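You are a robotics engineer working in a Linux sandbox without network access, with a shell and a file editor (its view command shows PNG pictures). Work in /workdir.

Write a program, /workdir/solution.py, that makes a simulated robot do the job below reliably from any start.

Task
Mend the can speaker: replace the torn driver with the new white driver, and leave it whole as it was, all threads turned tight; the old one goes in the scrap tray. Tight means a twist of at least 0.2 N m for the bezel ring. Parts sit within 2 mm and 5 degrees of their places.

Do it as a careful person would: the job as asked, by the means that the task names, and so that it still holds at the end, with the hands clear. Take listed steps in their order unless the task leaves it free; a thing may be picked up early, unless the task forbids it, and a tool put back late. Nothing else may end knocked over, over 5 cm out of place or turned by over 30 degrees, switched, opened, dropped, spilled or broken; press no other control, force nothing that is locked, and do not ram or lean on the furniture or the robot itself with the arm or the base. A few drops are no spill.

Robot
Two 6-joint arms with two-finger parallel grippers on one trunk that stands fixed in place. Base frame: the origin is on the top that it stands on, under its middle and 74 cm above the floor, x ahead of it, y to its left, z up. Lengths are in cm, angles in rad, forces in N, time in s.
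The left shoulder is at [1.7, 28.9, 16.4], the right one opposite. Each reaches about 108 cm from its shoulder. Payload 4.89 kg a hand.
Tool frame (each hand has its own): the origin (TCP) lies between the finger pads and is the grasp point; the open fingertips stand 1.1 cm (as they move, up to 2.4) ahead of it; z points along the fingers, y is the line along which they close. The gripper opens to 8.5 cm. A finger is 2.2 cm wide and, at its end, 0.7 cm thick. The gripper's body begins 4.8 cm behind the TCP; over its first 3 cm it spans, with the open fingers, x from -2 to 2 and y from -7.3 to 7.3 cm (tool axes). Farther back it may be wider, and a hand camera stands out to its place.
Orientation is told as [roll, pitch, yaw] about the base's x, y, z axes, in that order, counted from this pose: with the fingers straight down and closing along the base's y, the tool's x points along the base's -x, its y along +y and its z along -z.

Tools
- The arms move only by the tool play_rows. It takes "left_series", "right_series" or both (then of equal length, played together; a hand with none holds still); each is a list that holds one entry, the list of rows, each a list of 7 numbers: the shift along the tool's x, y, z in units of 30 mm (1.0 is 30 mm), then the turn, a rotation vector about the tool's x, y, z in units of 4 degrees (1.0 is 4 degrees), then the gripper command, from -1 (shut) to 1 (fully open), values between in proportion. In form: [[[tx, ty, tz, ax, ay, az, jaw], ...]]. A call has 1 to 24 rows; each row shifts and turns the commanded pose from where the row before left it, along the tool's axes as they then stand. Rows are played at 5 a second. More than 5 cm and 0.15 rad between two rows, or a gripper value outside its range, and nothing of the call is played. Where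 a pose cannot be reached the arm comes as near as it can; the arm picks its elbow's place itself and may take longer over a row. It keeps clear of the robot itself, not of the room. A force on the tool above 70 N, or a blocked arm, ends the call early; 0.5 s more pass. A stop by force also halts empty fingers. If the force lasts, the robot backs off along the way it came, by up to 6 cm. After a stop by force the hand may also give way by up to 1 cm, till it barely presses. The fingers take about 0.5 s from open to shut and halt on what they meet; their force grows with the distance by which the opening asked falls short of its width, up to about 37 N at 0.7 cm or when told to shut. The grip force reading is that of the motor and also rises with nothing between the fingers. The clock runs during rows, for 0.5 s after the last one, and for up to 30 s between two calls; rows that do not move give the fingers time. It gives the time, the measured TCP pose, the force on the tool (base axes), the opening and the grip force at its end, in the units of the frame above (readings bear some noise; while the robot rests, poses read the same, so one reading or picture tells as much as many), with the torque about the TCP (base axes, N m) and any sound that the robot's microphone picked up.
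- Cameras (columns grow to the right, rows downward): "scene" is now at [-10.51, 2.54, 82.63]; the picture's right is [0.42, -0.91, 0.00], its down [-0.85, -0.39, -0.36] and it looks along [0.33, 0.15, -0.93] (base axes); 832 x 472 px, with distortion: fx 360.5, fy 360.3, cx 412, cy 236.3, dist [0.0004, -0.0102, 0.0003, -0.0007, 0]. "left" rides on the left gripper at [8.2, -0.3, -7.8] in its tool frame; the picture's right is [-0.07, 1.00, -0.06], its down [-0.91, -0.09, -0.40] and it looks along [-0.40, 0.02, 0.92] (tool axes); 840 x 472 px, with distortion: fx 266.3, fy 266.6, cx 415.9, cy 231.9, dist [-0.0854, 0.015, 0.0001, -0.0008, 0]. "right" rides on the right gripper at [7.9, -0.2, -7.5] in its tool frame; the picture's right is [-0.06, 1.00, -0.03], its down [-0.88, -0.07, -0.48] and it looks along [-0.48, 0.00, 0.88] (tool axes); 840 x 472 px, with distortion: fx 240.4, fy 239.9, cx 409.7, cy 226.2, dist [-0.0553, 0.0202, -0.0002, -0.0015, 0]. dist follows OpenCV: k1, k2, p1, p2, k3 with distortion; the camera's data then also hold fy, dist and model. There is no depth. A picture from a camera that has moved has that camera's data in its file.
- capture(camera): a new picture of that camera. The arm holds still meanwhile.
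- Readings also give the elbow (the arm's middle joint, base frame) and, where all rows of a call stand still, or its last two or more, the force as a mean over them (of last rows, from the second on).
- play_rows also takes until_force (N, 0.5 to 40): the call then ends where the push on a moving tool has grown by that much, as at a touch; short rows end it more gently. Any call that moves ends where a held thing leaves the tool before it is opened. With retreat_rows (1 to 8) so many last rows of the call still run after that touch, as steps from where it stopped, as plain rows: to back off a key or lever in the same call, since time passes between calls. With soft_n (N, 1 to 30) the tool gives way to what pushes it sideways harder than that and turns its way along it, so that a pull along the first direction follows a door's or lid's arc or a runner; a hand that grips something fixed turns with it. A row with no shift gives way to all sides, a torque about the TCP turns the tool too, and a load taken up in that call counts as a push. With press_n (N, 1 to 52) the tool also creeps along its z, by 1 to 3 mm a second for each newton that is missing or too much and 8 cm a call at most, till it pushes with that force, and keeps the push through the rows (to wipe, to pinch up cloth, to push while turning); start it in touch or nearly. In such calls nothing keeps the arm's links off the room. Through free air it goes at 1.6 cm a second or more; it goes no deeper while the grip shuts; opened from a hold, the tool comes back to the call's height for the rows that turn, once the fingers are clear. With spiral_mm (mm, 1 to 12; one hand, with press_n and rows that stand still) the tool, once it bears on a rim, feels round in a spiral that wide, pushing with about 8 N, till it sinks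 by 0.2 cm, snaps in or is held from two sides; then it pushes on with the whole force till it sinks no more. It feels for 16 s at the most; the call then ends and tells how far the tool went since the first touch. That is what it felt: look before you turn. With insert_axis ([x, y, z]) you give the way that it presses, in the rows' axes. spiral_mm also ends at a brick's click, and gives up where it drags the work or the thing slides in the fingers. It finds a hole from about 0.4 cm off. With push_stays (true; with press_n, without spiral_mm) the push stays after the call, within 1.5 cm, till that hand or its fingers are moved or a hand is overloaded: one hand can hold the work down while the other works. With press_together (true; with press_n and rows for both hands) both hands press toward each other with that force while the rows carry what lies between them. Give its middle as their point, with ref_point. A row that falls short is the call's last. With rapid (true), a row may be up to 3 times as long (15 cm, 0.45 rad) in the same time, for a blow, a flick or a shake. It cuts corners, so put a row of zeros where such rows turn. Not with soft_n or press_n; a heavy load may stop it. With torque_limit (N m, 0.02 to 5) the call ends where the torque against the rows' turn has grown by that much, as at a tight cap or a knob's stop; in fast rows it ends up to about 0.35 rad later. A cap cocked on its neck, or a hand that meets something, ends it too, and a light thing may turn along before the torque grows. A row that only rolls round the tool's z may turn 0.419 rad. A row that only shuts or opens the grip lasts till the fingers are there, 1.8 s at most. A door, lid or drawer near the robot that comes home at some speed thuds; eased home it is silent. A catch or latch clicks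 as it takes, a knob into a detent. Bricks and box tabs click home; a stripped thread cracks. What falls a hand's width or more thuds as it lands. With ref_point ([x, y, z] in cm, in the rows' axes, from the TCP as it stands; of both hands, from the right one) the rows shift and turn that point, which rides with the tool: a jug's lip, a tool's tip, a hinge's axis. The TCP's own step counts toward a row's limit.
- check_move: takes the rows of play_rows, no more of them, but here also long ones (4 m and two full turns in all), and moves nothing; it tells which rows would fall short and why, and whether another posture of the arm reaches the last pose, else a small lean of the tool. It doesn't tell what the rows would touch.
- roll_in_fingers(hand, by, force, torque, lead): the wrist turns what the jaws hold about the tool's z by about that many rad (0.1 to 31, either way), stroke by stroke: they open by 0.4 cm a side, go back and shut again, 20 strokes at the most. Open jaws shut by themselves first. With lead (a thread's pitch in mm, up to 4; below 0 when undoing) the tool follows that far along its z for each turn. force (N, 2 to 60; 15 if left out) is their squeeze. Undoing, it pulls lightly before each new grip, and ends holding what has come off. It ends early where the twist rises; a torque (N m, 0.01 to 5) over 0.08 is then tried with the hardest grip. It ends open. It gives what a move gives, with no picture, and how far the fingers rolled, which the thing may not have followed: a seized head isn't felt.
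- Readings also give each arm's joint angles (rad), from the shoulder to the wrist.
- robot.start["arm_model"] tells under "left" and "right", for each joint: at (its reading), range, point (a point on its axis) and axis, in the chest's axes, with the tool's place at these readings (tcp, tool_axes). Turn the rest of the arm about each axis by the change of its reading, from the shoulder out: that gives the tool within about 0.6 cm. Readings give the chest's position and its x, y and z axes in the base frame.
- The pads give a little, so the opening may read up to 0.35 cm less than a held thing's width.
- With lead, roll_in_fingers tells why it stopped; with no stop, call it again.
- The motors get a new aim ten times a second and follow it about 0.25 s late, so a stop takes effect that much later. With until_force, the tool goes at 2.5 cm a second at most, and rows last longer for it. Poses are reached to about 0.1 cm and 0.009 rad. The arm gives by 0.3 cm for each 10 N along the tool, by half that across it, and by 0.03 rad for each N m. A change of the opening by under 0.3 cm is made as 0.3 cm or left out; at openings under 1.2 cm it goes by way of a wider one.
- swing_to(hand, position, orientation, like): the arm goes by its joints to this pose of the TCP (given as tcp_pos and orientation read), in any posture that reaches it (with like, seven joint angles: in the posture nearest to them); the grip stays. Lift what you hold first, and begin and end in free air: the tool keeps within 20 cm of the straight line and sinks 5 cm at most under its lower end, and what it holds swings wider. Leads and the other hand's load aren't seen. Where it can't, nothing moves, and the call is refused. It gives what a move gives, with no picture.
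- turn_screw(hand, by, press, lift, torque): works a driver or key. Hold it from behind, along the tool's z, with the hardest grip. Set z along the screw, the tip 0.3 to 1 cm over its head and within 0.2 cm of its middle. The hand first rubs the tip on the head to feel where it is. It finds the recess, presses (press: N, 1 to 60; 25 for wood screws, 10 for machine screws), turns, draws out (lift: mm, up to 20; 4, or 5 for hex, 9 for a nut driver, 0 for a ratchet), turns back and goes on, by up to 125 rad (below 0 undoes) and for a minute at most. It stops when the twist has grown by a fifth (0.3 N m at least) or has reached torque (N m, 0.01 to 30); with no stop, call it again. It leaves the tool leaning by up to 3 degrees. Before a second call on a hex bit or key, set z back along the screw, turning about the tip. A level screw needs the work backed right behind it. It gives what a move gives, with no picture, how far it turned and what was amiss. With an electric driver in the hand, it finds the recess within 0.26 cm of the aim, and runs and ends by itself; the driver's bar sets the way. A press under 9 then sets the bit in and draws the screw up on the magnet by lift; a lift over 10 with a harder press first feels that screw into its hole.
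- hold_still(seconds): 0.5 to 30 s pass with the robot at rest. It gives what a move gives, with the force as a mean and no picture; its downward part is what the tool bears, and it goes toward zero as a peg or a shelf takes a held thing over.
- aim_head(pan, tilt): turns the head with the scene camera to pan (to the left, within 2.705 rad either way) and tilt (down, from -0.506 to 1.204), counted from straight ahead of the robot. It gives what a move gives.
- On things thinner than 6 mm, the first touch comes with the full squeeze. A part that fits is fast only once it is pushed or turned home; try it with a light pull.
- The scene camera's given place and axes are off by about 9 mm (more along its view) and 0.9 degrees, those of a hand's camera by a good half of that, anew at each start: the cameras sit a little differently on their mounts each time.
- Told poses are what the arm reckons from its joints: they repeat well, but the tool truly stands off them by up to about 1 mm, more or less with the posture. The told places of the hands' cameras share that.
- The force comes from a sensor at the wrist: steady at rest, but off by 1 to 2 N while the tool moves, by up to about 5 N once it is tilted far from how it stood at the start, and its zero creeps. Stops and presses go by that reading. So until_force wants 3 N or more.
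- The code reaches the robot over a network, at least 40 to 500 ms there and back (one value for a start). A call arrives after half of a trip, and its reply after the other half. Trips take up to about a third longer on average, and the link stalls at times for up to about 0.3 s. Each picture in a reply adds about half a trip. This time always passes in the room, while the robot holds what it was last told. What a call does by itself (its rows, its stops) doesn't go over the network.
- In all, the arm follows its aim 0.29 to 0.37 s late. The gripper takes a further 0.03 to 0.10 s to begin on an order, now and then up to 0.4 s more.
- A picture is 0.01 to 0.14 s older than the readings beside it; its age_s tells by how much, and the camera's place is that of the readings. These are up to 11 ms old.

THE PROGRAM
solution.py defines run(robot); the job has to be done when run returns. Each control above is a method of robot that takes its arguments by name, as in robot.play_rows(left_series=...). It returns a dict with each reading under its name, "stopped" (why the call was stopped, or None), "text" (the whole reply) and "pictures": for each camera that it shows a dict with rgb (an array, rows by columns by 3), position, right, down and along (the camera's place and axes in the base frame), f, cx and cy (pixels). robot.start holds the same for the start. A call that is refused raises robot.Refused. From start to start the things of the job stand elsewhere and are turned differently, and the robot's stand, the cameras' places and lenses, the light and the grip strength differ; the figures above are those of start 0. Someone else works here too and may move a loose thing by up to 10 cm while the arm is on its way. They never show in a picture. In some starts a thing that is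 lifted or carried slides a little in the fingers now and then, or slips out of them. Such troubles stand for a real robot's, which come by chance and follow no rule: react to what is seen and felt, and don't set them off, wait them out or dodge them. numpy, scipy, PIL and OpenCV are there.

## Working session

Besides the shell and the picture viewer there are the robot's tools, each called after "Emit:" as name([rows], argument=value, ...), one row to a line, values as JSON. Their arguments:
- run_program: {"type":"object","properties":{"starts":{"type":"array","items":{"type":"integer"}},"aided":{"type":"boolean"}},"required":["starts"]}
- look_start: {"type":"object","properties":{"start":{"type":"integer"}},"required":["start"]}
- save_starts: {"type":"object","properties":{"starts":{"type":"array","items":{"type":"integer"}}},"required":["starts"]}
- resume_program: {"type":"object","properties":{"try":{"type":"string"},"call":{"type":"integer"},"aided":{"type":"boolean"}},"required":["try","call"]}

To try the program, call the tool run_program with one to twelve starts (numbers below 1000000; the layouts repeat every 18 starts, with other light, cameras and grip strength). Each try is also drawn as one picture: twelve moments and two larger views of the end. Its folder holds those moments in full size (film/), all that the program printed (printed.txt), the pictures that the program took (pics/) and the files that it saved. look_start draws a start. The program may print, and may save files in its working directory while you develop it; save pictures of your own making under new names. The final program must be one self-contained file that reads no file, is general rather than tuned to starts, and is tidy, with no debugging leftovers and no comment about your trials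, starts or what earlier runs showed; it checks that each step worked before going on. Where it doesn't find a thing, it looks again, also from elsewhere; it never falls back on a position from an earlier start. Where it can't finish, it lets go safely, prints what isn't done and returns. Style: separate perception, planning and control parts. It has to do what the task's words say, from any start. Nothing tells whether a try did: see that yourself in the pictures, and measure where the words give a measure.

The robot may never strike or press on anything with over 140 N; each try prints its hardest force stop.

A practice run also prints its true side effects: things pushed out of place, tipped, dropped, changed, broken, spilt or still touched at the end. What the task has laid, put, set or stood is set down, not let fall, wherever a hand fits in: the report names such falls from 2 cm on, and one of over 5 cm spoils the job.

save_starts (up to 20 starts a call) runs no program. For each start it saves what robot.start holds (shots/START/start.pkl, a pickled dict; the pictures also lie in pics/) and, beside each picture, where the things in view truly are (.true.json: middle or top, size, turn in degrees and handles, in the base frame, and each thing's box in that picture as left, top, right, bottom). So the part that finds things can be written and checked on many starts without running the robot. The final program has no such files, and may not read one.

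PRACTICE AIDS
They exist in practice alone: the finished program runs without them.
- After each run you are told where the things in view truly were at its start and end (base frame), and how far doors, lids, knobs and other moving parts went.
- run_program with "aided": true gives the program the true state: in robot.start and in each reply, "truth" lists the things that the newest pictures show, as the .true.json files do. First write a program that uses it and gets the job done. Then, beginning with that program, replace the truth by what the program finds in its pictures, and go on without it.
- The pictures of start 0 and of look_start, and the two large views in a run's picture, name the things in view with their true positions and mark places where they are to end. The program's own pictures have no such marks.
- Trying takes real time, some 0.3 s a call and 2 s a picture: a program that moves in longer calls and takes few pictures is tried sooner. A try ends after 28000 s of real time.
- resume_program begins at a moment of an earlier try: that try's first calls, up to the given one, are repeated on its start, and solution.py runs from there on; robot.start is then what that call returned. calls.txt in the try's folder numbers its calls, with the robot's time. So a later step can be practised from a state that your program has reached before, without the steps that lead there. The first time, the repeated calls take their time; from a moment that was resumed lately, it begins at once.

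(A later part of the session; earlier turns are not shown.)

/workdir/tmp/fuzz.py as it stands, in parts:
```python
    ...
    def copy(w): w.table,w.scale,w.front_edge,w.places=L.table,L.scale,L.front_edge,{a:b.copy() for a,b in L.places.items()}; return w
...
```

Emit:
run_program(starts=[3021,3029,3030,3031,3032,3033,3035,3036,3037,3038,3039,3040])

```text
start 3021: the program ran to its end; ended at 708 s after 405 calls; force stops 0; side effects: none; picture: runs/071_start3021/film.png
truly, at the start (base frame, cm): can speaker middle [8.6, -12.6, 2.1], turned -146.0 degrees; white driver middle [15.1, -0.5, 0.5], turned 114.0 degrees; domed grille middle [8.6, -12.6, 6.0], turned -146.0 degrees; bezel ring middle [8.6, -12.6, 5.5], turned 23.0 degrees; scrap top [14.3, -27.6, -0.4], turned -51.0 degrees; leaflet middle [36.4, -3.8, 11.8], turned -96.0 degrees
truly, at the end (base frame, cm): can speaker middle [8.6, -12.7, 2.1], turned -148.0 degrees; domed grille middle [8.7, -12.6, 6.0], turned -149.0 degrees; bezel ring middle [8.6, -12.7, 5.4], turned 140.0 degrees; torn driver middle [14.4, -27.7, 0.9], turned -148.0 degrees; scrap top [14.3, -27.6, -0.4], turned -51.0 degrees; leaflet middle [36.4, -3.8, 11.8], turned -96.0 degrees; scrap tray middle [14.3, -27.6, 0.2], turned -51.0 degrees; spares board middle [9.8, 21.8, -0.3], turned -69.0 degrees
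The bezel ring is tight at 0.42 N m.
The speaker is mended.

start 3029: the program ran to its end; ended at 717 s after 424 calls; force stops 0; side effects: none; picture: runs/071_start3029/film.png
truly, at the start (base frame, cm): can speaker middle [13.1, 2.5, 3.2], turned 61.0 degrees; white driver middle [16.7, -10.3, 1.4], turned 156.0 degrees; domed grille middle [13.1, 2.5, 7.7], turned 61.0 degrees; bezel ring middle [13.1, 2.5, 7.0], turned 61.0 degrees; scrap top [7.2, 22.5, 0.3], turned 118.0 degrees
truly, at the end (base frame, cm): 
The bezel ring is tight at 0.64 N m.
The speaker is mended.

start 3030: the program ran to its end; ended at 662 s after 393 calls; force stops 0; side effects: none; picture: runs/071_start3030/film.png
truly, at the start (base frame, cm): can speaker middle [10.3, 5.4, 2.3], turned 35.0 degrees; white driver middle [3.5, -18.9, 1.5], turned -48.0 degrees; domed grille middle [10.3, 5.4, 6.3], turned 35.0 degrees; bezel ring middle [10.3, 5.4, 5.7], turned 35.0 degrees; scrap top [14.5, 19.3, -0.2], turned 79.0 degrees
truly, at the end (base frame, cm): can speaker middle [10.3, 5.3, 2.3], turned 35.0 degrees; domed grille middle [10.3, 5.3, 6.3], turned 36.0 degrees; bezel ring middle [10.3, 5.3, 5.7], turned 97.0 degrees; torn driver middle [14.4, 19.8, 1.1], turned 35.0 degrees; scrap top [14.5, 19.3, -0.2], turned 79.0 degrees; scrap tray middle [14.5, 19.3, 0.3], turned 79.0 degrees; spares board middle [12.2, -17.4, -0.2], turned 88.0 degrees
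The bezel ring is tight at 0.44 N m.
The speaker is mended.

start 3031: the program ran to its end; ended at 621 s after 343 calls; force stops 0; side effects: none; picture: runs/071_start3031/film.png
truly, at the start (base frame, cm): can speaker middle [21.1, 5.4, 2.3], turned -62.0 degrees; white driver middle [13.2, 22.9, 1.5], turned -119.0 degrees; domed grille middle [21.1, 5.4, 6.7], turned -62.0 degrees; bezel ring middle [21.1, 5.4, 6.0], turned -62.0 degrees; scrap top [14.5, -9.6, -0.4], turned -129.0 degrees; leaflet middle [42.4, 14.1, 12.2], turned -105.0 degrees
truly, at the end (base frame, cm): can speaker middle [21.0, 5.4, 2.3], turned -63.0 degrees; domed grille middle [21.0, 5.3, 6.7], turned -64.0 degrees; bezel ring middle [21.0, 5.4, 6.0], turned 45.0 degrees; torn driver middle [14.3, -9.8, 1.0], turned -62.0 degrees; scrap top [14.5, -9.6, -0.4], turned -129.0 degrees; leaflet middle [42.4, 14.1, 12.2], turned -105.0 degrees; spares board middle [17.6, 26.1, -0.3], turned -82.0 degrees; scrap tray middle [14.5, -9.6, 0.2], turned -129.0 degrees
The bezel ring is tight at 0.65 N m.
The speaker is mended.

start 3032: the program ran to its end; ended at 719 s after 405 calls; force stops 0; side effects: none; picture: runs/071_start3032/film.png
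truly, at the start (base frame, cm): can speaker middle [9.5, 8.7, 2.4], turned -100.0 degrees; white driver middle [14.4, -2.5, 0.9], turned 32.0 degrees; domed grille middle [9.5, 8.7, 6.4], turned -100.0 degrees; bezel ring middle [9.5, 8.7, 5.8], turned -34.0 degrees; scrap top [12.2, -17.4, 0.0], turned -78.0 degrees; leaflet middle [40.1, 5.6, 12.5], turned -98.0 degrees
truly, at the end (base frame, cm): can speaker middle [9.5, 8.7, 2.4], turned -105.0 degrees; domed grille middle [9.5, 8.7, 6.4], turned -104.0 degrees; bezel ring middle [9.5, 8.7, 5.8], turned -56.0 degrees; torn driver middle [12.2, -17.7, 1.2], turned -100.0 degrees; scrap top [12.2, -17.4, 0.0], turned -78.0 degrees; leaflet middle [40.1, 5.6, 12.5], turned -98.0 degrees; spares board middle [18.3, 21.3, 0.0], turned -57.0 degrees; scrap tray middle [12.2, -17.4, 0.5], turned -78.0 degrees
The bezel ring is tight at 0.79 N m.
The speaker is mended.

start 3033: the program ran to its end; ended at 811 s after 431 calls; force stops 0; side effects: none; picture: runs/071_start3033/film.png
truly, at the start (base frame, cm): can speaker middle [9.7, -7.3, 2.1], turned -137.0 degrees; white driver middle [15.0, -2.8, 0.6], turned -172.0 degrees; domed grille middle [9.7, -7.3, 6.0], turned -137.0 degrees; bezel ring middle [9.7, -7.3, 5.4], turned -137.0 degrees; scrap top [10.3, -21.7, -0.3], turned -81.0 degrees; leaflet middle [37.1, 4.8, 12.6], turned -95.0 degrees
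truly, at the end (base frame, cm): can speaker middle [9.6, -7.3, 2.1], turned -149.0 degrees; domed grille middle [9.6, -7.3, 6.0], turned -147.0 degrees; bezel ring middle [9.6, -7.3, 5.4], turned -122.0 degrees; torn driver middle [10.0, -21.8, 1.0], turned -147.0 degrees; scrap top [10.3, -21.7, -0.3], turned -81.0 degrees; leaflet middle [37.1, 4.8, 12.6], turned -95.0 degrees; spares board middle [13.2, 23.1, -0.2], turned -66.0 degrees; scrap tray middle [10.3, -21.7, 0.3], turned -81.0 degrees
The bezel ring is tight at 1.07 N m.
The speaker is mended.

start 3035: the program ran to its end; ended at 715 s after 423 calls; force stops 0; side effects: none; picture: runs/071_start3035/film.png
truly, at the start (base frame, cm): can speaker middle [17.0, -12.8, 2.9], turned -110.0 degrees; white driver middle [13.1, -0.7, 1.1], turned 0.0 degrees; domed grille middle [17.0, -12.8, 7.4], turned -110.0 degrees; bezel ring middle [17.0, -12.8, 6.9], turned 44.0 degrees; scrap top [10.1, -28.1, 0.1], turned -90.0 degrees; leaflet middle [39.0, -12.1, 12.7], turned -99.0 degrees
truly, at the end (base frame, cm): can speaker middle [17.1, -12.8, 2.9], turned -113.0 degrees; domed grille middle [17.2, -12.8, 7.4], turned -112.0 degrees; bezel ring middle [17.1, -12.8, 6.8], turned 95.0 degrees; torn driver middle [10.3, -25.7, 1.5], turned -100.0 degrees; scrap top [10.1, -28.1, 0.1], turned -90.0 degrees; leaflet middle [39.0, -12.1, 12.7], turned -99.0 degrees; spares board middle [18.0, 19.8, 0.1], turned -81.0 degrees; scrap tray middle [10.1, -28.1, 0.6], turned -90.0 degrees
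Trouble: the bezel ring is not where it was
The bezel ring is tight at 0.65 N m.
The speaker is mended.

start 3036: the program ran to its end; ended at 708 s after 442 calls; force stops 0; side effects: none; picture: runs/071_start3036/film.png
truly, at the start (base frame, cm): can speaker middle [13.9, 3.3, 2.1], turned -15.0 degrees; white driver middle [13.9, 15.5, 1.5], turned 144.0 degrees; domed grille middle [13.9, 3.3, 6.1], turned -15.0 degrees; bezel ring middle [13.9, 3.3, 5.5], turned -15.0 degrees; scrap top [9.4, -17.8, -0.3], turned -97.0 degrees; leaflet middle [33.5, -1.3, 11.6], turned -89.0 degrees
truly, at the end (base frame, cm): can speaker middle [13.8, 3.4, 2.1], turned -17.0 degrees; domed grille middle [13.8, 3.3, 6.1], turned -21.0 degrees; bezel ring middle [13.8, 3.4, 5.5], turned 110.0 degrees; torn driver middle [9.4, -18.0, 0.9], turned -25.0 degrees; scrap top [9.4, -17.8, -0.3], turned -97.0 degrees; leaflet middle [33.5, -1.3, 11.6], turned -89.0 degrees; scrap tray middle [9.4, -17.8, 0.2], turned -97.0 degrees; spares board middle [5.7, 20.5, -0.3], turned -87.0 degrees
Trouble: the bezel ring is not between the left hand's fingers
The bezel ring is tight at 0.91 N m.
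The speaker is mended.

start 3037: the program ran to its end; ended at 716 s after 387 calls; force stops 0; side effects: none; picture: runs/071_start3037/film.png
truly, at the start (base frame, cm): can speaker middle [2.9, 11.5, 3.0], turned 112.0 degrees; white driver middle [1.3, -20.4, 2.1], turned 155.0 degrees; domed grille middle [2.9, 11.5, 7.4], turned 112.0 degrees; bezel ring middle [2.9, 11.5, 6.8], turned -125.0 degrees; scrap top [13.5, 28.1, 0.2], turned 93.0 degrees
truly, at the end (base frame, cm): can speaker middle [2.9, 11.5, 3.0], turned 112.0 degrees; domed grille middle [2.9, 11.4, 7.4], turned 111.0 degrees; bezel ring middle [2.9, 11.5, 6.8], turned 177.0 degrees; torn driver middle [13.6, 27.2, 1.6], turned 112.0 degrees; scrap top [13.5, 28.1, 0.2], turned 93.0 degrees; full-range driver middle [26.5, -37.8, 1.3], turned 67.0 degrees; spares board middle [10.0, -17.0, 0.3], turned 83.0 degrees; scrap tray middle [13.5, 28.1, 0.8], turned 93.0 degrees
The bezel ring is tight at 0.68 N m.
The speaker is mended.

start 3038: the program ran to its end; ended at 813 s after 442 calls; force stops 0; side effects: none; picture: runs/071_start3038/film.png
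truly, at the start (base frame, cm): can speaker middle [10.4, 1.4, 3.0], turned 98.0 degrees; white driver middle [4.7, -25.7, 2.1], turned -9.0 degrees; domed grille middle [10.4, 1.4, 7.4], turned 98.0 degrees; bezel ring middle [10.4, 1.4, 6.8], turned 98.0 degrees; scrap top [6.6, 15.4, 0.2], turned 101.0 degrees
truly, at the end (base frame, cm): can speaker middle [10.5, 1.5, 3.0], turned 97.0 degrees; domed grille middle [10.5, 1.5, 7.4], turned 101.0 degrees; bezel ring middle [10.5, 1.5, 6.8], turned 174.0 degrees; torn driver middle [6.4, 15.5, 1.6], turned 101.0 degrees; scrap top [6.6, 15.4, 0.2], turned 101.0 degrees; spares board middle [12.0, -25.6, 0.3], turned 98.0 degrees; scrap tray middle [6.6, 15.4, 0.8], turned 101.0 degrees
The bezel ring is tight at 0.71 N m.
The speaker is mended.

start 3039: the program ran to its end; ended at 838 s after 422 calls; force stops 0; side effects: none; picture: runs/071_start3039/film.png
truly, at the start (base frame, cm): can speaker middle [8.6, -12.6, 2.1], turned -146.0 degrees; white driver middle [15.1, -0.5, 0.5], turned 114.0 degrees; domed grille middle [8.6, -12.6, 6.0], turned -146.0 degrees; bezel ring middle [8.6, -12.6, 5.5], turned 23.0 degrees; leaflet middle [36.4, -3.8, 11.8], turned -96.0 degrees
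truly, at the end (base frame, cm): can speaker middle [8.7, -12.5, 2.1], turned -147.0 degrees; domed grille middle [8.8, -12.5, 6.0], turned -147.0 degrees; bezel ring middle [8.7, -12.5, 5.4], turned 134.0 degrees; torn driver middle [13.6, -26.8, 0.9], turned -145.0 degrees; scrap top [14.3, -27.6, -0.4], turned -51.0 degrees; leaflet middle [36.4, -3.8, 11.8], turned -96.0 degrees; scrap tray middle [14.3, -27.6, 0.2], turned -51.0 degrees; spares board middle [9.8, 21.8, -0.3], turned -69.0 degrees
Trouble: the white driver is not between the left hand's fingers
The bezel ring is tight at 0.73 N m.
The speaker is mended.

start 3040: the program ran to its end; ended at 660 s after 384 calls; force stops 0; side effects: none; picture: runs/071_start3040/film.png
truly, at the start (base frame, cm): can speaker middle [13.9, -3.5, 2.9], turned 48.0 degrees; white driver middle [2.3, -15.1, 1.1], turned 127.0 degrees; domed grille middle [13.9, -3.5, 7.3], turned 48.0 degrees; bezel ring middle [13.9, -3.5, 6.6], turned 48.0 degrees; scrap top [15.3, 17.8, 0.1], turned 90.0 degrees
truly, at the end (base frame, cm): can speaker middle [14.1, -3.7, 2.9], turned 45.0 degrees; domed grille middle [14.1, -3.6, 7.3], turned 47.0 degrees; bezel ring middle [14.1, -3.7, 6.6], turned 93.0 degrees; torn driver middle [15.3, 15.6, 1.5], turned 47.0 degrees; scrap top [15.3, 17.8, 0.1], turned 90.0 degrees; scrap tray middle [15.3, 17.8, 0.7], turned 90.0 degrees; spares board middle [12.4, -22.6, 0.2], turned 83.0 degrees
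The bezel ring is tight at 0.64 N m.
The speaker is mended.
```

```bash
cd /workdir && cp solution.py tmp/solution_071.py && cp -r src tmp/src_071 && cat > tmp/ends.py <<'E'
import cv2,numpy as np,glob,sys
ims=[]
for d in sorted(glob.glob('runs/%s_*'%sys.argv[1])):
    im=cv2.imread(sorted(glob.glob(d+'/pics/*_right.png'))[-1])[40:320,280:780].copy(); cv2.putText(im,d[-4:],(3,18),0,.7,(0,255,255),2); ims.append(im)
cv2.imwrite('tmp/o.png',np.vstack([np.hstack(ims[i:i+3]) for i in range(0,12,3)]))
E
python3 tmp/ends.py 071
```

```text
(no output)
```

View /workdir/tmp/o.png

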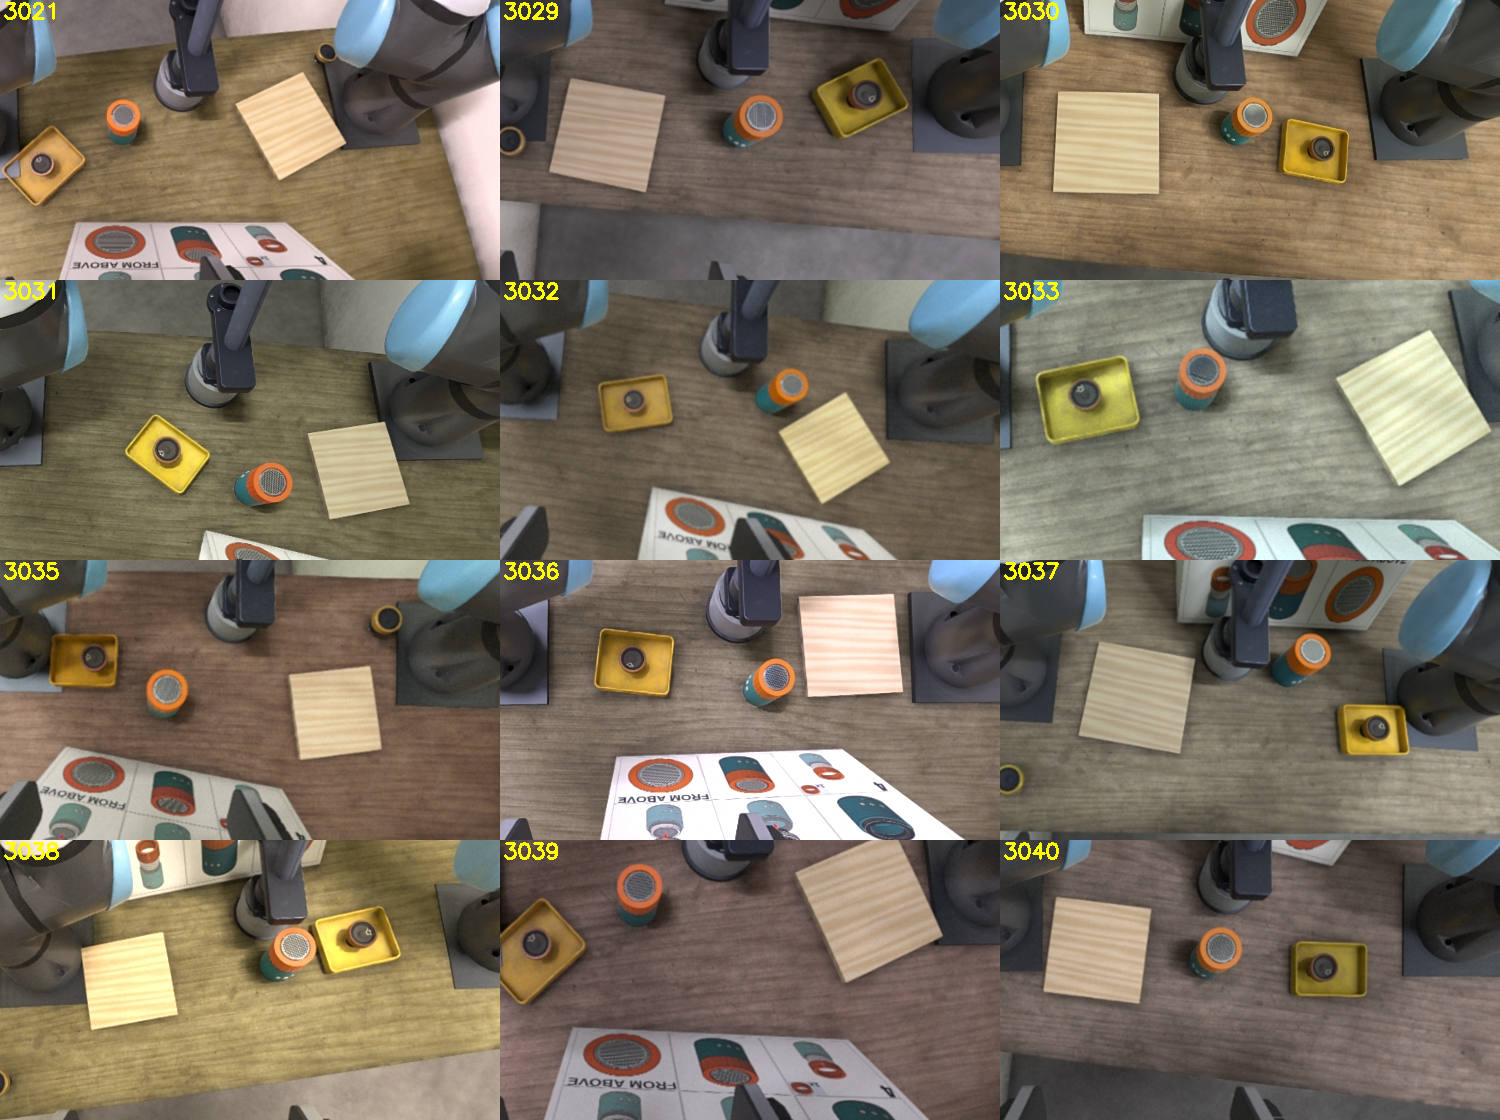

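```bash
cd /workdir && md5sum solution.py tmp/solution_071.py
```

```text
2d25f8cb583929b0f2eaecde8021bf46  solution.py
2d25f8cb583929b0f2eaecde8021bf46  tmp/solution_071.py
```

Emit:
run_program(starts=[3042,3043,3044,3045,3046,3052,3060,3061,3062,3063,3064,3070])

```text
start 3042: the program ran to its end; ended at 785 s after 435 calls; force stops 0; side effects: none; picture: runs/072_start3042/film.png
truly, at the start (base frame, cm): can speaker middle [12.6, -0.5, 2.9], turned 111.0 degrees; white driver middle [3.9, -26.5, 2.2], turned 177.0 degrees; domed grille middle [12.6, -0.5, 6.9], turned 111.0 degrees; bezel ring middle [12.6, -0.5, 6.3], turned 111.0 degrees; scrap top [4.7, 19.8, 0.4], turned 97.0 degrees; full-range driver middle [27.0, -42.6, 1.3], turned 61.0 degrees
truly, at the end (base frame, cm): can speaker middle [12.7, -0.4, 2.9], turned 105.0 degrees; domed grille middle [12.7, -0.4, 6.9], turned 109.0 degrees; bezel ring middle [12.7, -0.4, 6.3], turned 168.0 degrees; torn driver middle [4.4, 20.0, 1.7], turned 121.0 degrees; scrap top [4.7, 19.8, 0.4], turned 97.0 degrees; spares board middle [11.6, -22.9, 0.4], turned 78.0 degrees; full-range driver middle [27.0, -42.6, 1.3], turned 61.0 degrees; scrap tray middle [4.7, 19.8, 0.9], turned 97.0 degrees
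The bezel ring is tight at 0.78 N m.
The speaker is mended.

start 3043: the program ran to its end; ended at 806 s after 396 calls; force stops 0; side effects: none; picture: runs/072_start3043/film.png
truly, at the start (base frame, cm): can speaker middle [12.3, -4.3, 2.4], turned 67.0 degrees; white driver middle [-0.3, -12.3, 1.7], turned -153.0 degrees; domed grille middle [12.3, -4.3, 6.3], turned 67.0 degrees; bezel ring middle [12.3, -4.3, 5.7], turned 67.0 degrees; scrap top [12.4, 20.3, 0.0], turned 118.0 degrees
truly, at the end (base frame, cm): can speaker middle [12.3, -4.3, 2.4], turned 55.0 degrees; domed grille middle [12.3, -4.3, 6.3], turned 55.0 degrees; bezel ring middle [12.3, -4.3, 5.7], turned 167.0 degrees; torn driver middle [12.3, 20.5, 1.2], turned 78.0 degrees; scrap top [12.4, 20.3, 0.0], turned 118.0 degrees; scrap tray middle [12.4, 20.3, 0.5], turned 118.0 degrees; full-range driver middle [22.0, -38.9, 0.8], turned 95.0 degrees
The bezel ring is tight at 0.63 N m.
The speaker is mended.

start 3044: the program ran to its end; ended at 778 s after 415 calls; force stops 0; side effects: none; picture: runs/072_start3044/film.png
truly, at the start (base frame, cm): can speaker middle [17.2, 3.0, 2.4], turned -117.0 degrees; white driver middle [18.1, 15.2, 0.9], turned -115.0 degrees; domed grille middle [17.2, 3.0, 6.3], turned -117.0 degrees; bezel ring middle [17.2, 3.0, 5.7], turned -117.0 degrees; scrap top [12.9, -10.4, 0.0], turned -67.0 degrees; leaflet middle [44.2, 11.0, 11.9], turned -88.0 degrees; spares board middle [23.3, 36.8, 0.1], turned -126.0 degrees
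truly, at the end (base frame, cm): can speaker middle [17.1, 3.0, 2.4], turned -116.0 degrees; domed grille middle [17.1, 2.9, 6.3], turned -116.0 degrees; bezel ring middle [17.1, 3.0, 5.7], turned -104.0 degrees; torn driver middle [12.9, -10.8, 1.3], turned -117.0 degrees; scrap top [12.9, -10.5, 0.0], turned -67.0 degrees; leaflet middle [44.2, 11.0, 11.9], turned -88.0 degrees; scrap tray middle [12.9, -10.5, 0.6], turned -67.0 degrees; spares board middle [23.3, 36.8, 0.1], turned -126.0 degrees
The bezel ring is tight at 0.59 N m.
The speaker is mended.

start 3045: the program ran to its end; ended at 641 s after 373 calls; force stops 0; side effects: none; picture: runs/072_start3045/film.png
truly, at the start (base frame, cm): can speaker middle [20.5, 15.4, 2.9], turned -71.0 degrees; white driver middle [24.1, 4.0, 1.2], turned -98.0 degrees; domed grille middle [20.5, 15.4, 7.1], turned -71.0 degrees; bezel ring middle [20.5, 15.4, 6.5], turned 83.0 degrees; scrap top [15.7, -9.9, 0.2], turned -78.0 degrees; leaflet middle [46.2, 6.1, 12.7], turned -95.0 degrees; scrap tray middle [15.7, -9.9, 0.8], turned -78.0 degrees
truly, at the end (base frame, cm): can speaker middle [20.5, 15.4, 2.9], turned -75.0 degrees; domed grille middle [20.5, 15.5, 7.1], turned -75.0 degrees; bezel ring middle [20.5, 15.4, 6.5], turned 147.0 degrees; torn driver middle [15.4, -8.5, 1.6], turned -71.0 degrees; scrap top [15.8, -9.9, 0.2], turned -78.0 degrees; leaflet middle [46.2, 6.1, 12.7], turned -95.0 degrees; scrap tray middle [15.8, -9.9, 0.8], turned -78.0 degrees; spares board middle [22.4, 29.9, 0.4], turned -81.0 degrees
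The bezel ring is tight at 0.89 N m.
The speaker is mended.

start 3046: the program ran to its end; ended at 783 s after 419 calls; force stops 0; side effects: none; picture: runs/072_start3046/film.png
truly, at the start (base frame, cm): can speaker middle [10.4, 9.7, 2.4], turned 50.0 degrees; white driver middle [13.6, -22.5, 1.7], turned -104.0 degrees; domed grille middle [10.4, 9.7, 6.4], turned 50.0 degrees; bezel ring middle [10.4, 9.7, 5.8], turned 98.0 degrees; scrap top [3.9, 21.9, -0.1], turned 42.0 degrees
truly, at the end (base frame, cm): can speaker middle [10.4, 9.7, 2.4], turned 51.0 degrees; domed grille middle [10.4, 9.7, 6.4], turned 36.0 degrees; bezel ring middle [10.4, 9.7, 5.8], turned -177.0 degrees; torn driver middle [4.0, 22.2, 1.2], turned 51.0 degrees; scrap top [3.9, 21.9, -0.1], turned 42.0 degrees; spares board middle [10.2, -19.0, -0.1], turned 83.0 degrees; full-range driver middle [22.1, -40.0, 0.8], turned 115.0 degrees; scrap tray middle [3.9, 21.9, 0.4], turned 42.0 degrees
Trouble: the grille has slid in the fingers
The bezel ring is tight at 0.85 N m.
The speaker is mended.

start 3052: the program ran to its end; ended at 624 s after 377 calls; force stops 0; side effects: none; picture: runs/072_start3052/film.png
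truly, at the start (base frame, cm): can speaker middle [19.1, 3.4, 2.4], turned 121.0 degrees; white driver middle [17.8, -11.3, 0.8], turned 12.0 degrees; domed grille middle [19.1, 3.4, 6.4], turned 121.0 degrees; bezel ring middle [19.1, 3.4, 5.8], turned 121.0 degrees; scrap top [9.0, 17.3, -0.1], turned 116.0 degrees
truly, at the end (base frame, cm): can speaker middle [19.2, 3.5, 2.4], turned 119.0 degrees; domed grille middle [19.3, 3.6, 6.4], turned 119.0 degrees; bezel ring middle [19.2, 3.5, 5.8], turned -158.0 degrees; torn driver middle [9.1, 17.5, 1.2], turned 121.0 degrees; scrap top [9.0, 17.3, -0.1], turned 116.0 degrees; spares board middle [11.3, -23.1, 0.0], turned 69.0 degrees; scrap tray middle [9.0, 17.3, 0.5], turned 116.0 degrees
Trouble: the white driver is not between the left hand's fingers
The bezel ring is tight at 0.63 N m.
The speaker is mended.

start 3060: the program ran to its end; ended at 829 s after 445 calls; force stops 0; side effects: none; picture: runs/072_start3060/film.png
truly, at the start (base frame, cm): can speaker middle [12.6, -0.5, 2.9], turned 111.0 degrees; white driver middle [3.9, -26.5, 2.2], turned 177.0 degrees; domed grille middle [12.7, -0.5, 6.9], turned 111.0 degrees; bezel ring middle [12.6, -0.5, 6.3], turned 111.0 degrees; scrap top [4.7, 19.8, 0.4], turned 97.0 degrees; full-range driver middle [27.1, -42.6, 1.3], turned 61.0 degrees
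truly, at the end (base frame, cm): can speaker middle [12.7, -0.6, 2.9], turned 105.0 degrees; domed grille middle [12.7, -0.6, 6.9], turned 106.0 degrees; bezel ring middle [12.7, -0.6, 6.3], turned 160.0 degrees; torn driver middle [4.7, 20.2, 1.7], turned 122.0 degrees; scrap top [4.7, 19.8, 0.4], turned 97.0 degrees; spares board middle [11.7, -22.9, 0.4], turned 78.0 degrees; full-range driver middle [27.1, -42.6, 1.3], turned 61.0 degrees; scrap tray middle [4.7, 19.8, 0.9], turned 97.0 degrees
Trouble: the white driver is not where it was
The bezel ring is tight at 0.64 N m.
The speaker is mended.

start 3061: the program ran to its end; ended at 760 s after 379 calls; force stops 0; side effects: none; picture: runs/072_start3061/film.png
truly, at the start (base frame, cm): can speaker middle [12.3, -4.3, 2.4], turned 67.0 degrees; white driver middle [-0.3, -12.3, 1.7], turned -153.0 degrees; domed grille middle [12.3, -4.3, 6.3], turned 67.0 degrees; bezel ring middle [12.3, -4.3, 5.7], turned 67.0 degrees; scrap top [12.4, 20.3, 0.0], turned 118.0 degrees; full-range driver middle [22.0, -38.9, 0.8], turned 95.0 degrees
truly, at the end (base frame, cm): can speaker middle [12.4, -4.3, 2.4], turned 57.0 degrees; domed grille middle [12.4, -4.3, 6.3], turned 56.0 degrees; bezel ring middle [12.4, -4.3, 5.7], turned 175.0 degrees; torn driver middle [12.4, 20.5, 1.2], turned 77.0 degrees; scrap top [12.4, 20.3, 0.0], turned 118.0 degrees; scrap tray middle [12.4, 20.3, 0.5], turned 118.0 degrees; full-range driver middle [22.0, -38.9, 0.8], turned 95.0 degrees
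The bezel ring is tight at 0.67 N m.
The speaker is mended.

start 3062: the program ran to its end; ended at 681 s after 431 calls; force stops 0; side effects: none; picture: runs/072_start3062/film.png
truly, at the start (base frame, cm): can speaker middle [17.2, 3.0, 2.4], turned -117.0 degrees; white driver middle [18.1, 15.2, 0.9], turned -115.0 degrees; domed grille middle [17.2, 3.0, 6.3], turned -117.0 degrees; bezel ring middle [17.2, 3.0, 5.7], turned -117.0 degrees; scrap top [12.9, -10.4, 0.0], turned -67.0 degrees; leaflet middle [44.2, 11.0, 11.9], turned -88.0 degrees
truly, at the end (base frame, cm): can speaker middle [17.0, 3.0, 2.4], turned -117.0 degrees; domed grille middle [17.0, 3.0, 6.3], turned -117.0 degrees; bezel ring middle [17.0, 3.0, 5.8], turned -86.0 degrees; torn driver middle [12.9, -10.8, 1.3], turned -117.0 degrees; scrap top [12.9, -10.5, 0.0], turned -67.0 degrees; leaflet middle [44.2, 11.0, 11.9], turned -88.0 degrees; scrap tray middle [12.9, -10.5, 0.6], turned -67.0 degrees; spares board middle [23.3, 36.8, 0.1], turned -126.0 degrees
The bezel ring is tight at 0.42 N m.
The speaker is mended.

start 3063: the program ran to its end; ended at 851 s after 406 calls; force stops 0; side effects: none; picture: runs/072_start3063/film.png
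truly, at the start (base frame, cm): can speaker middle [20.4, 15.4, 2.9], turned -71.0 degrees; white driver middle [24.1, 4.0, 1.2], turned -97.0 degrees; domed grille middle [20.4, 15.5, 7.1], turned -71.0 degrees; bezel ring middle [20.4, 15.4, 6.5], turned 83.0 degrees; scrap top [15.7, -9.9, 0.2], turned -78.0 degrees; leaflet middle [46.2, 6.1, 12.7], turned -95.0 degrees
truly, at the end (base frame, cm): can speaker middle [20.4, 15.4, 2.9], turned -74.0 degrees; domed grille middle [20.5, 15.4, 7.1], turned -72.0 degrees; bezel ring middle [20.4, 15.4, 6.5], turned 146.0 degrees; torn driver middle [15.3, -8.6, 1.6], turned -71.0 degrees; scrap top [15.8, -9.9, 0.2], turned -78.0 degrees; leaflet middle [46.2, 6.1, 12.7], turned -95.0 degrees; scrap tray middle [15.8, -9.9, 0.8], turned -78.0 degrees; spares board middle [22.4, 29.9, 0.4], turned -81.0 degrees
The bezel ring is tight at 0.76 N m.
The speaker is mended.

start 3064: the program ran to its end; ended at 728 s after 390 calls; force stops 0; side effects: none; picture: runs/072_start3064/film.png
truly, at the start (base frame, cm): can speaker middle [10.4, 9.7, 2.4], turned 50.0 degrees; white driver middle [13.6, -22.5, 1.7], turned -104.0 degrees; domed grille middle [10.4, 9.7, 6.4], turned 50.0 degrees; bezel ring middle [10.4, 9.7, 5.8], turned 98.0 degrees; scrap top [3.9, 21.9, -0.1], turned 42.0 degrees
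truly, at the end (base frame, cm): can speaker middle [10.3, 9.7, 2.4], turned 51.0 degrees; domed grille middle [10.3, 9.7, 6.4], turned 53.0 degrees; bezel ring middle [10.3, 9.7, 5.8], turned -178.0 degrees; torn driver middle [4.0, 21.9, 1.2], turned 51.0 degrees; scrap top [3.9, 21.9, -0.1], turned 42.0 degrees; spares board middle [10.2, -19.0, -0.1], turned 83.0 degrees; full-range driver middle [22.1, -40.0, 0.8], turned 115.0 degrees; scrap tray middle [3.9, 21.9, 0.4], turned 42.0 degrees
The bezel ring is tight at 0.70 N m.
The speaker is mended.

start 3070: the program ran to its end; ended at 622 s after 355 calls; force stops 0; side effects: none; picture: runs/072_start3070/film.png
truly, at the start (base frame, cm): can speaker middle [19.1, 3.4, 2.4], turned 121.0 degrees; white driver middle [17.8, -11.3, 0.8], turned 12.0 degrees; domed grille middle [19.1, 3.4, 6.4], turned 121.0 degrees; bezel ring middle [19.1, 3.4, 5.8], turned 121.0 degrees; scrap top [9.0, 17.3, -0.1], turned 116.0 degrees
truly, at the end (base frame, cm): can speaker middle [18.9, 3.4, 2.4], turned 120.0 degrees; domed grille middle [18.9, 3.4, 6.4], turned 118.0 degrees; bezel ring middle [18.9, 3.4, 5.8], turned -165.0 degrees; torn driver middle [9.0, 17.8, 1.2], turned 122.0 degrees; scrap top [9.0, 17.4, -0.1], turned 116.0 degrees; spares board middle [11.3, -23.1, 0.0], turned 69.0 degrees; scrap tray middle [9.0, 17.4, 0.5], turned 116.0 degrees
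The bezel ring is tight at 0.84 N m.
The speaker is mended.
```

```bash
cd /workdir && md5sum solution.py runs/072_start3070/solution.py runs/071_start3021/solution.py && python3 -m pyflakes solution.py; grep -n "^import\|^from\|print(" solution.py; grep -n -i "pickle\|truth\|debug\|practice\|trial\| open(" solution.py; grep -n "#" solution.py | grep -v "# ====" | cut -c1-130; python3 tmp/ends.py 072
```

```text
2d25f8cb583929b0f2eaecde8021bf46  solution.py
2d25f8cb583929b0f2eaecde8021bf46  runs/072_start3070/solution.py
2d25f8cb583929b0f2eaecde8021bf46  runs/071_start3021/solution.py
7:from collections import Counter
8:from contextlib import suppress
9:from dataclasses import dataclass, field, replace
10:from functools import cache, partial, reduce
11:from itertools import product
13:import cv2
14:import numpy as np
15:from scipy.optimize import least_squares
16:from scipy.spatial.transform import Rotation
1897:        print(f"The bezel ring is tight at {twist:.2f} N m.")
1922:        print("Not done:", "; ".join(self.undone()) or "the last look at the work")
1933:                print("Trouble:", failure)
1939:                print("The speaker is mended.")
45:# Model of the robot
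226:# Models of the things.  A thing's place is the array [x, y, z, yaw, scale] of its foot.
253:    seat: float = 0.0          # height of its foot in the whole speaker
254:    grip_height: float = 0.0   # where the pads press on it
255:    tip_height: float = 0.0    # how far down the fingertips may reach
256:    grip_radius: float = 0.0   # its radius where the pads press, if that is not its widest
257:    tilts: tuple = TILTS       # those that the hand may have as it sets the part down
258:    turn: float = 0.0          # by how much more the hand is tilted as it takes the part up
259:    headroom: float = 3.4      # how far the hand has to rise from its grip to be clear
260:    colourless: bool = False   # whether its rim is white or grey
261:    bore: float = 3.85         # opening at which both fingertips land on its top
262:    proud: float = 0.0         # how far above its seat it rests when it is only laid on
263:    slide: float = 1.2         # how far it can slide in the fingers and still be held
304:    spots: tuple = ()          # round prints on it: (along, across, radius, cue)
305:    wall: float = 0.0          # how far its sides reach down from the face
484:# Perception
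811:# Planning
1238:# Control
1354:    # ----- getting about -----
1405:    # ----- looking and feeling -----
1534:    # ----- taking and putting -----
1739:# The job
1752:        self.work_spot = None      # where the can was found fit to be worked on
1753:        self.home = None           # where the can has to be put back
1754:        self.feeling = None        # how a hand comes down on the can to feel its top
1755:        self.felt_whole = None     # what it felt before the speaker was opened
1756:        self.cramped = []          # places from which parts had to be put aside
1830:    # ----- steps -----
1904:    # ----- mishaps -----
python3.13: No module named pyflakes
```

View /workdir/tmp/o.png

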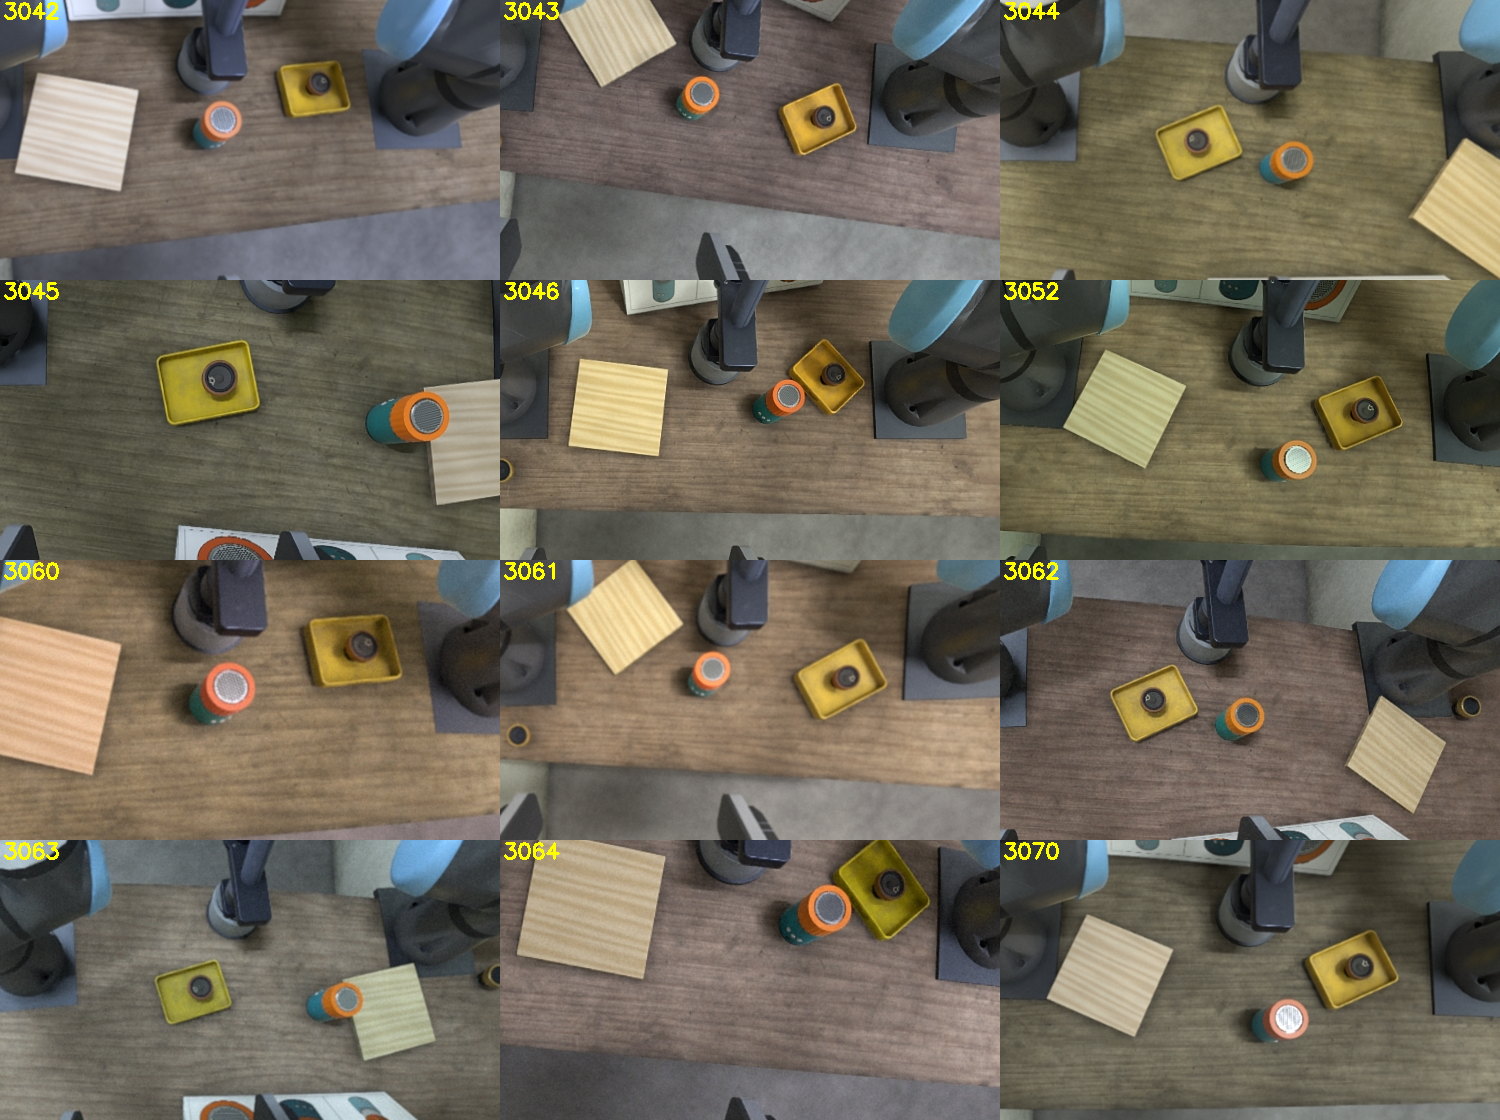

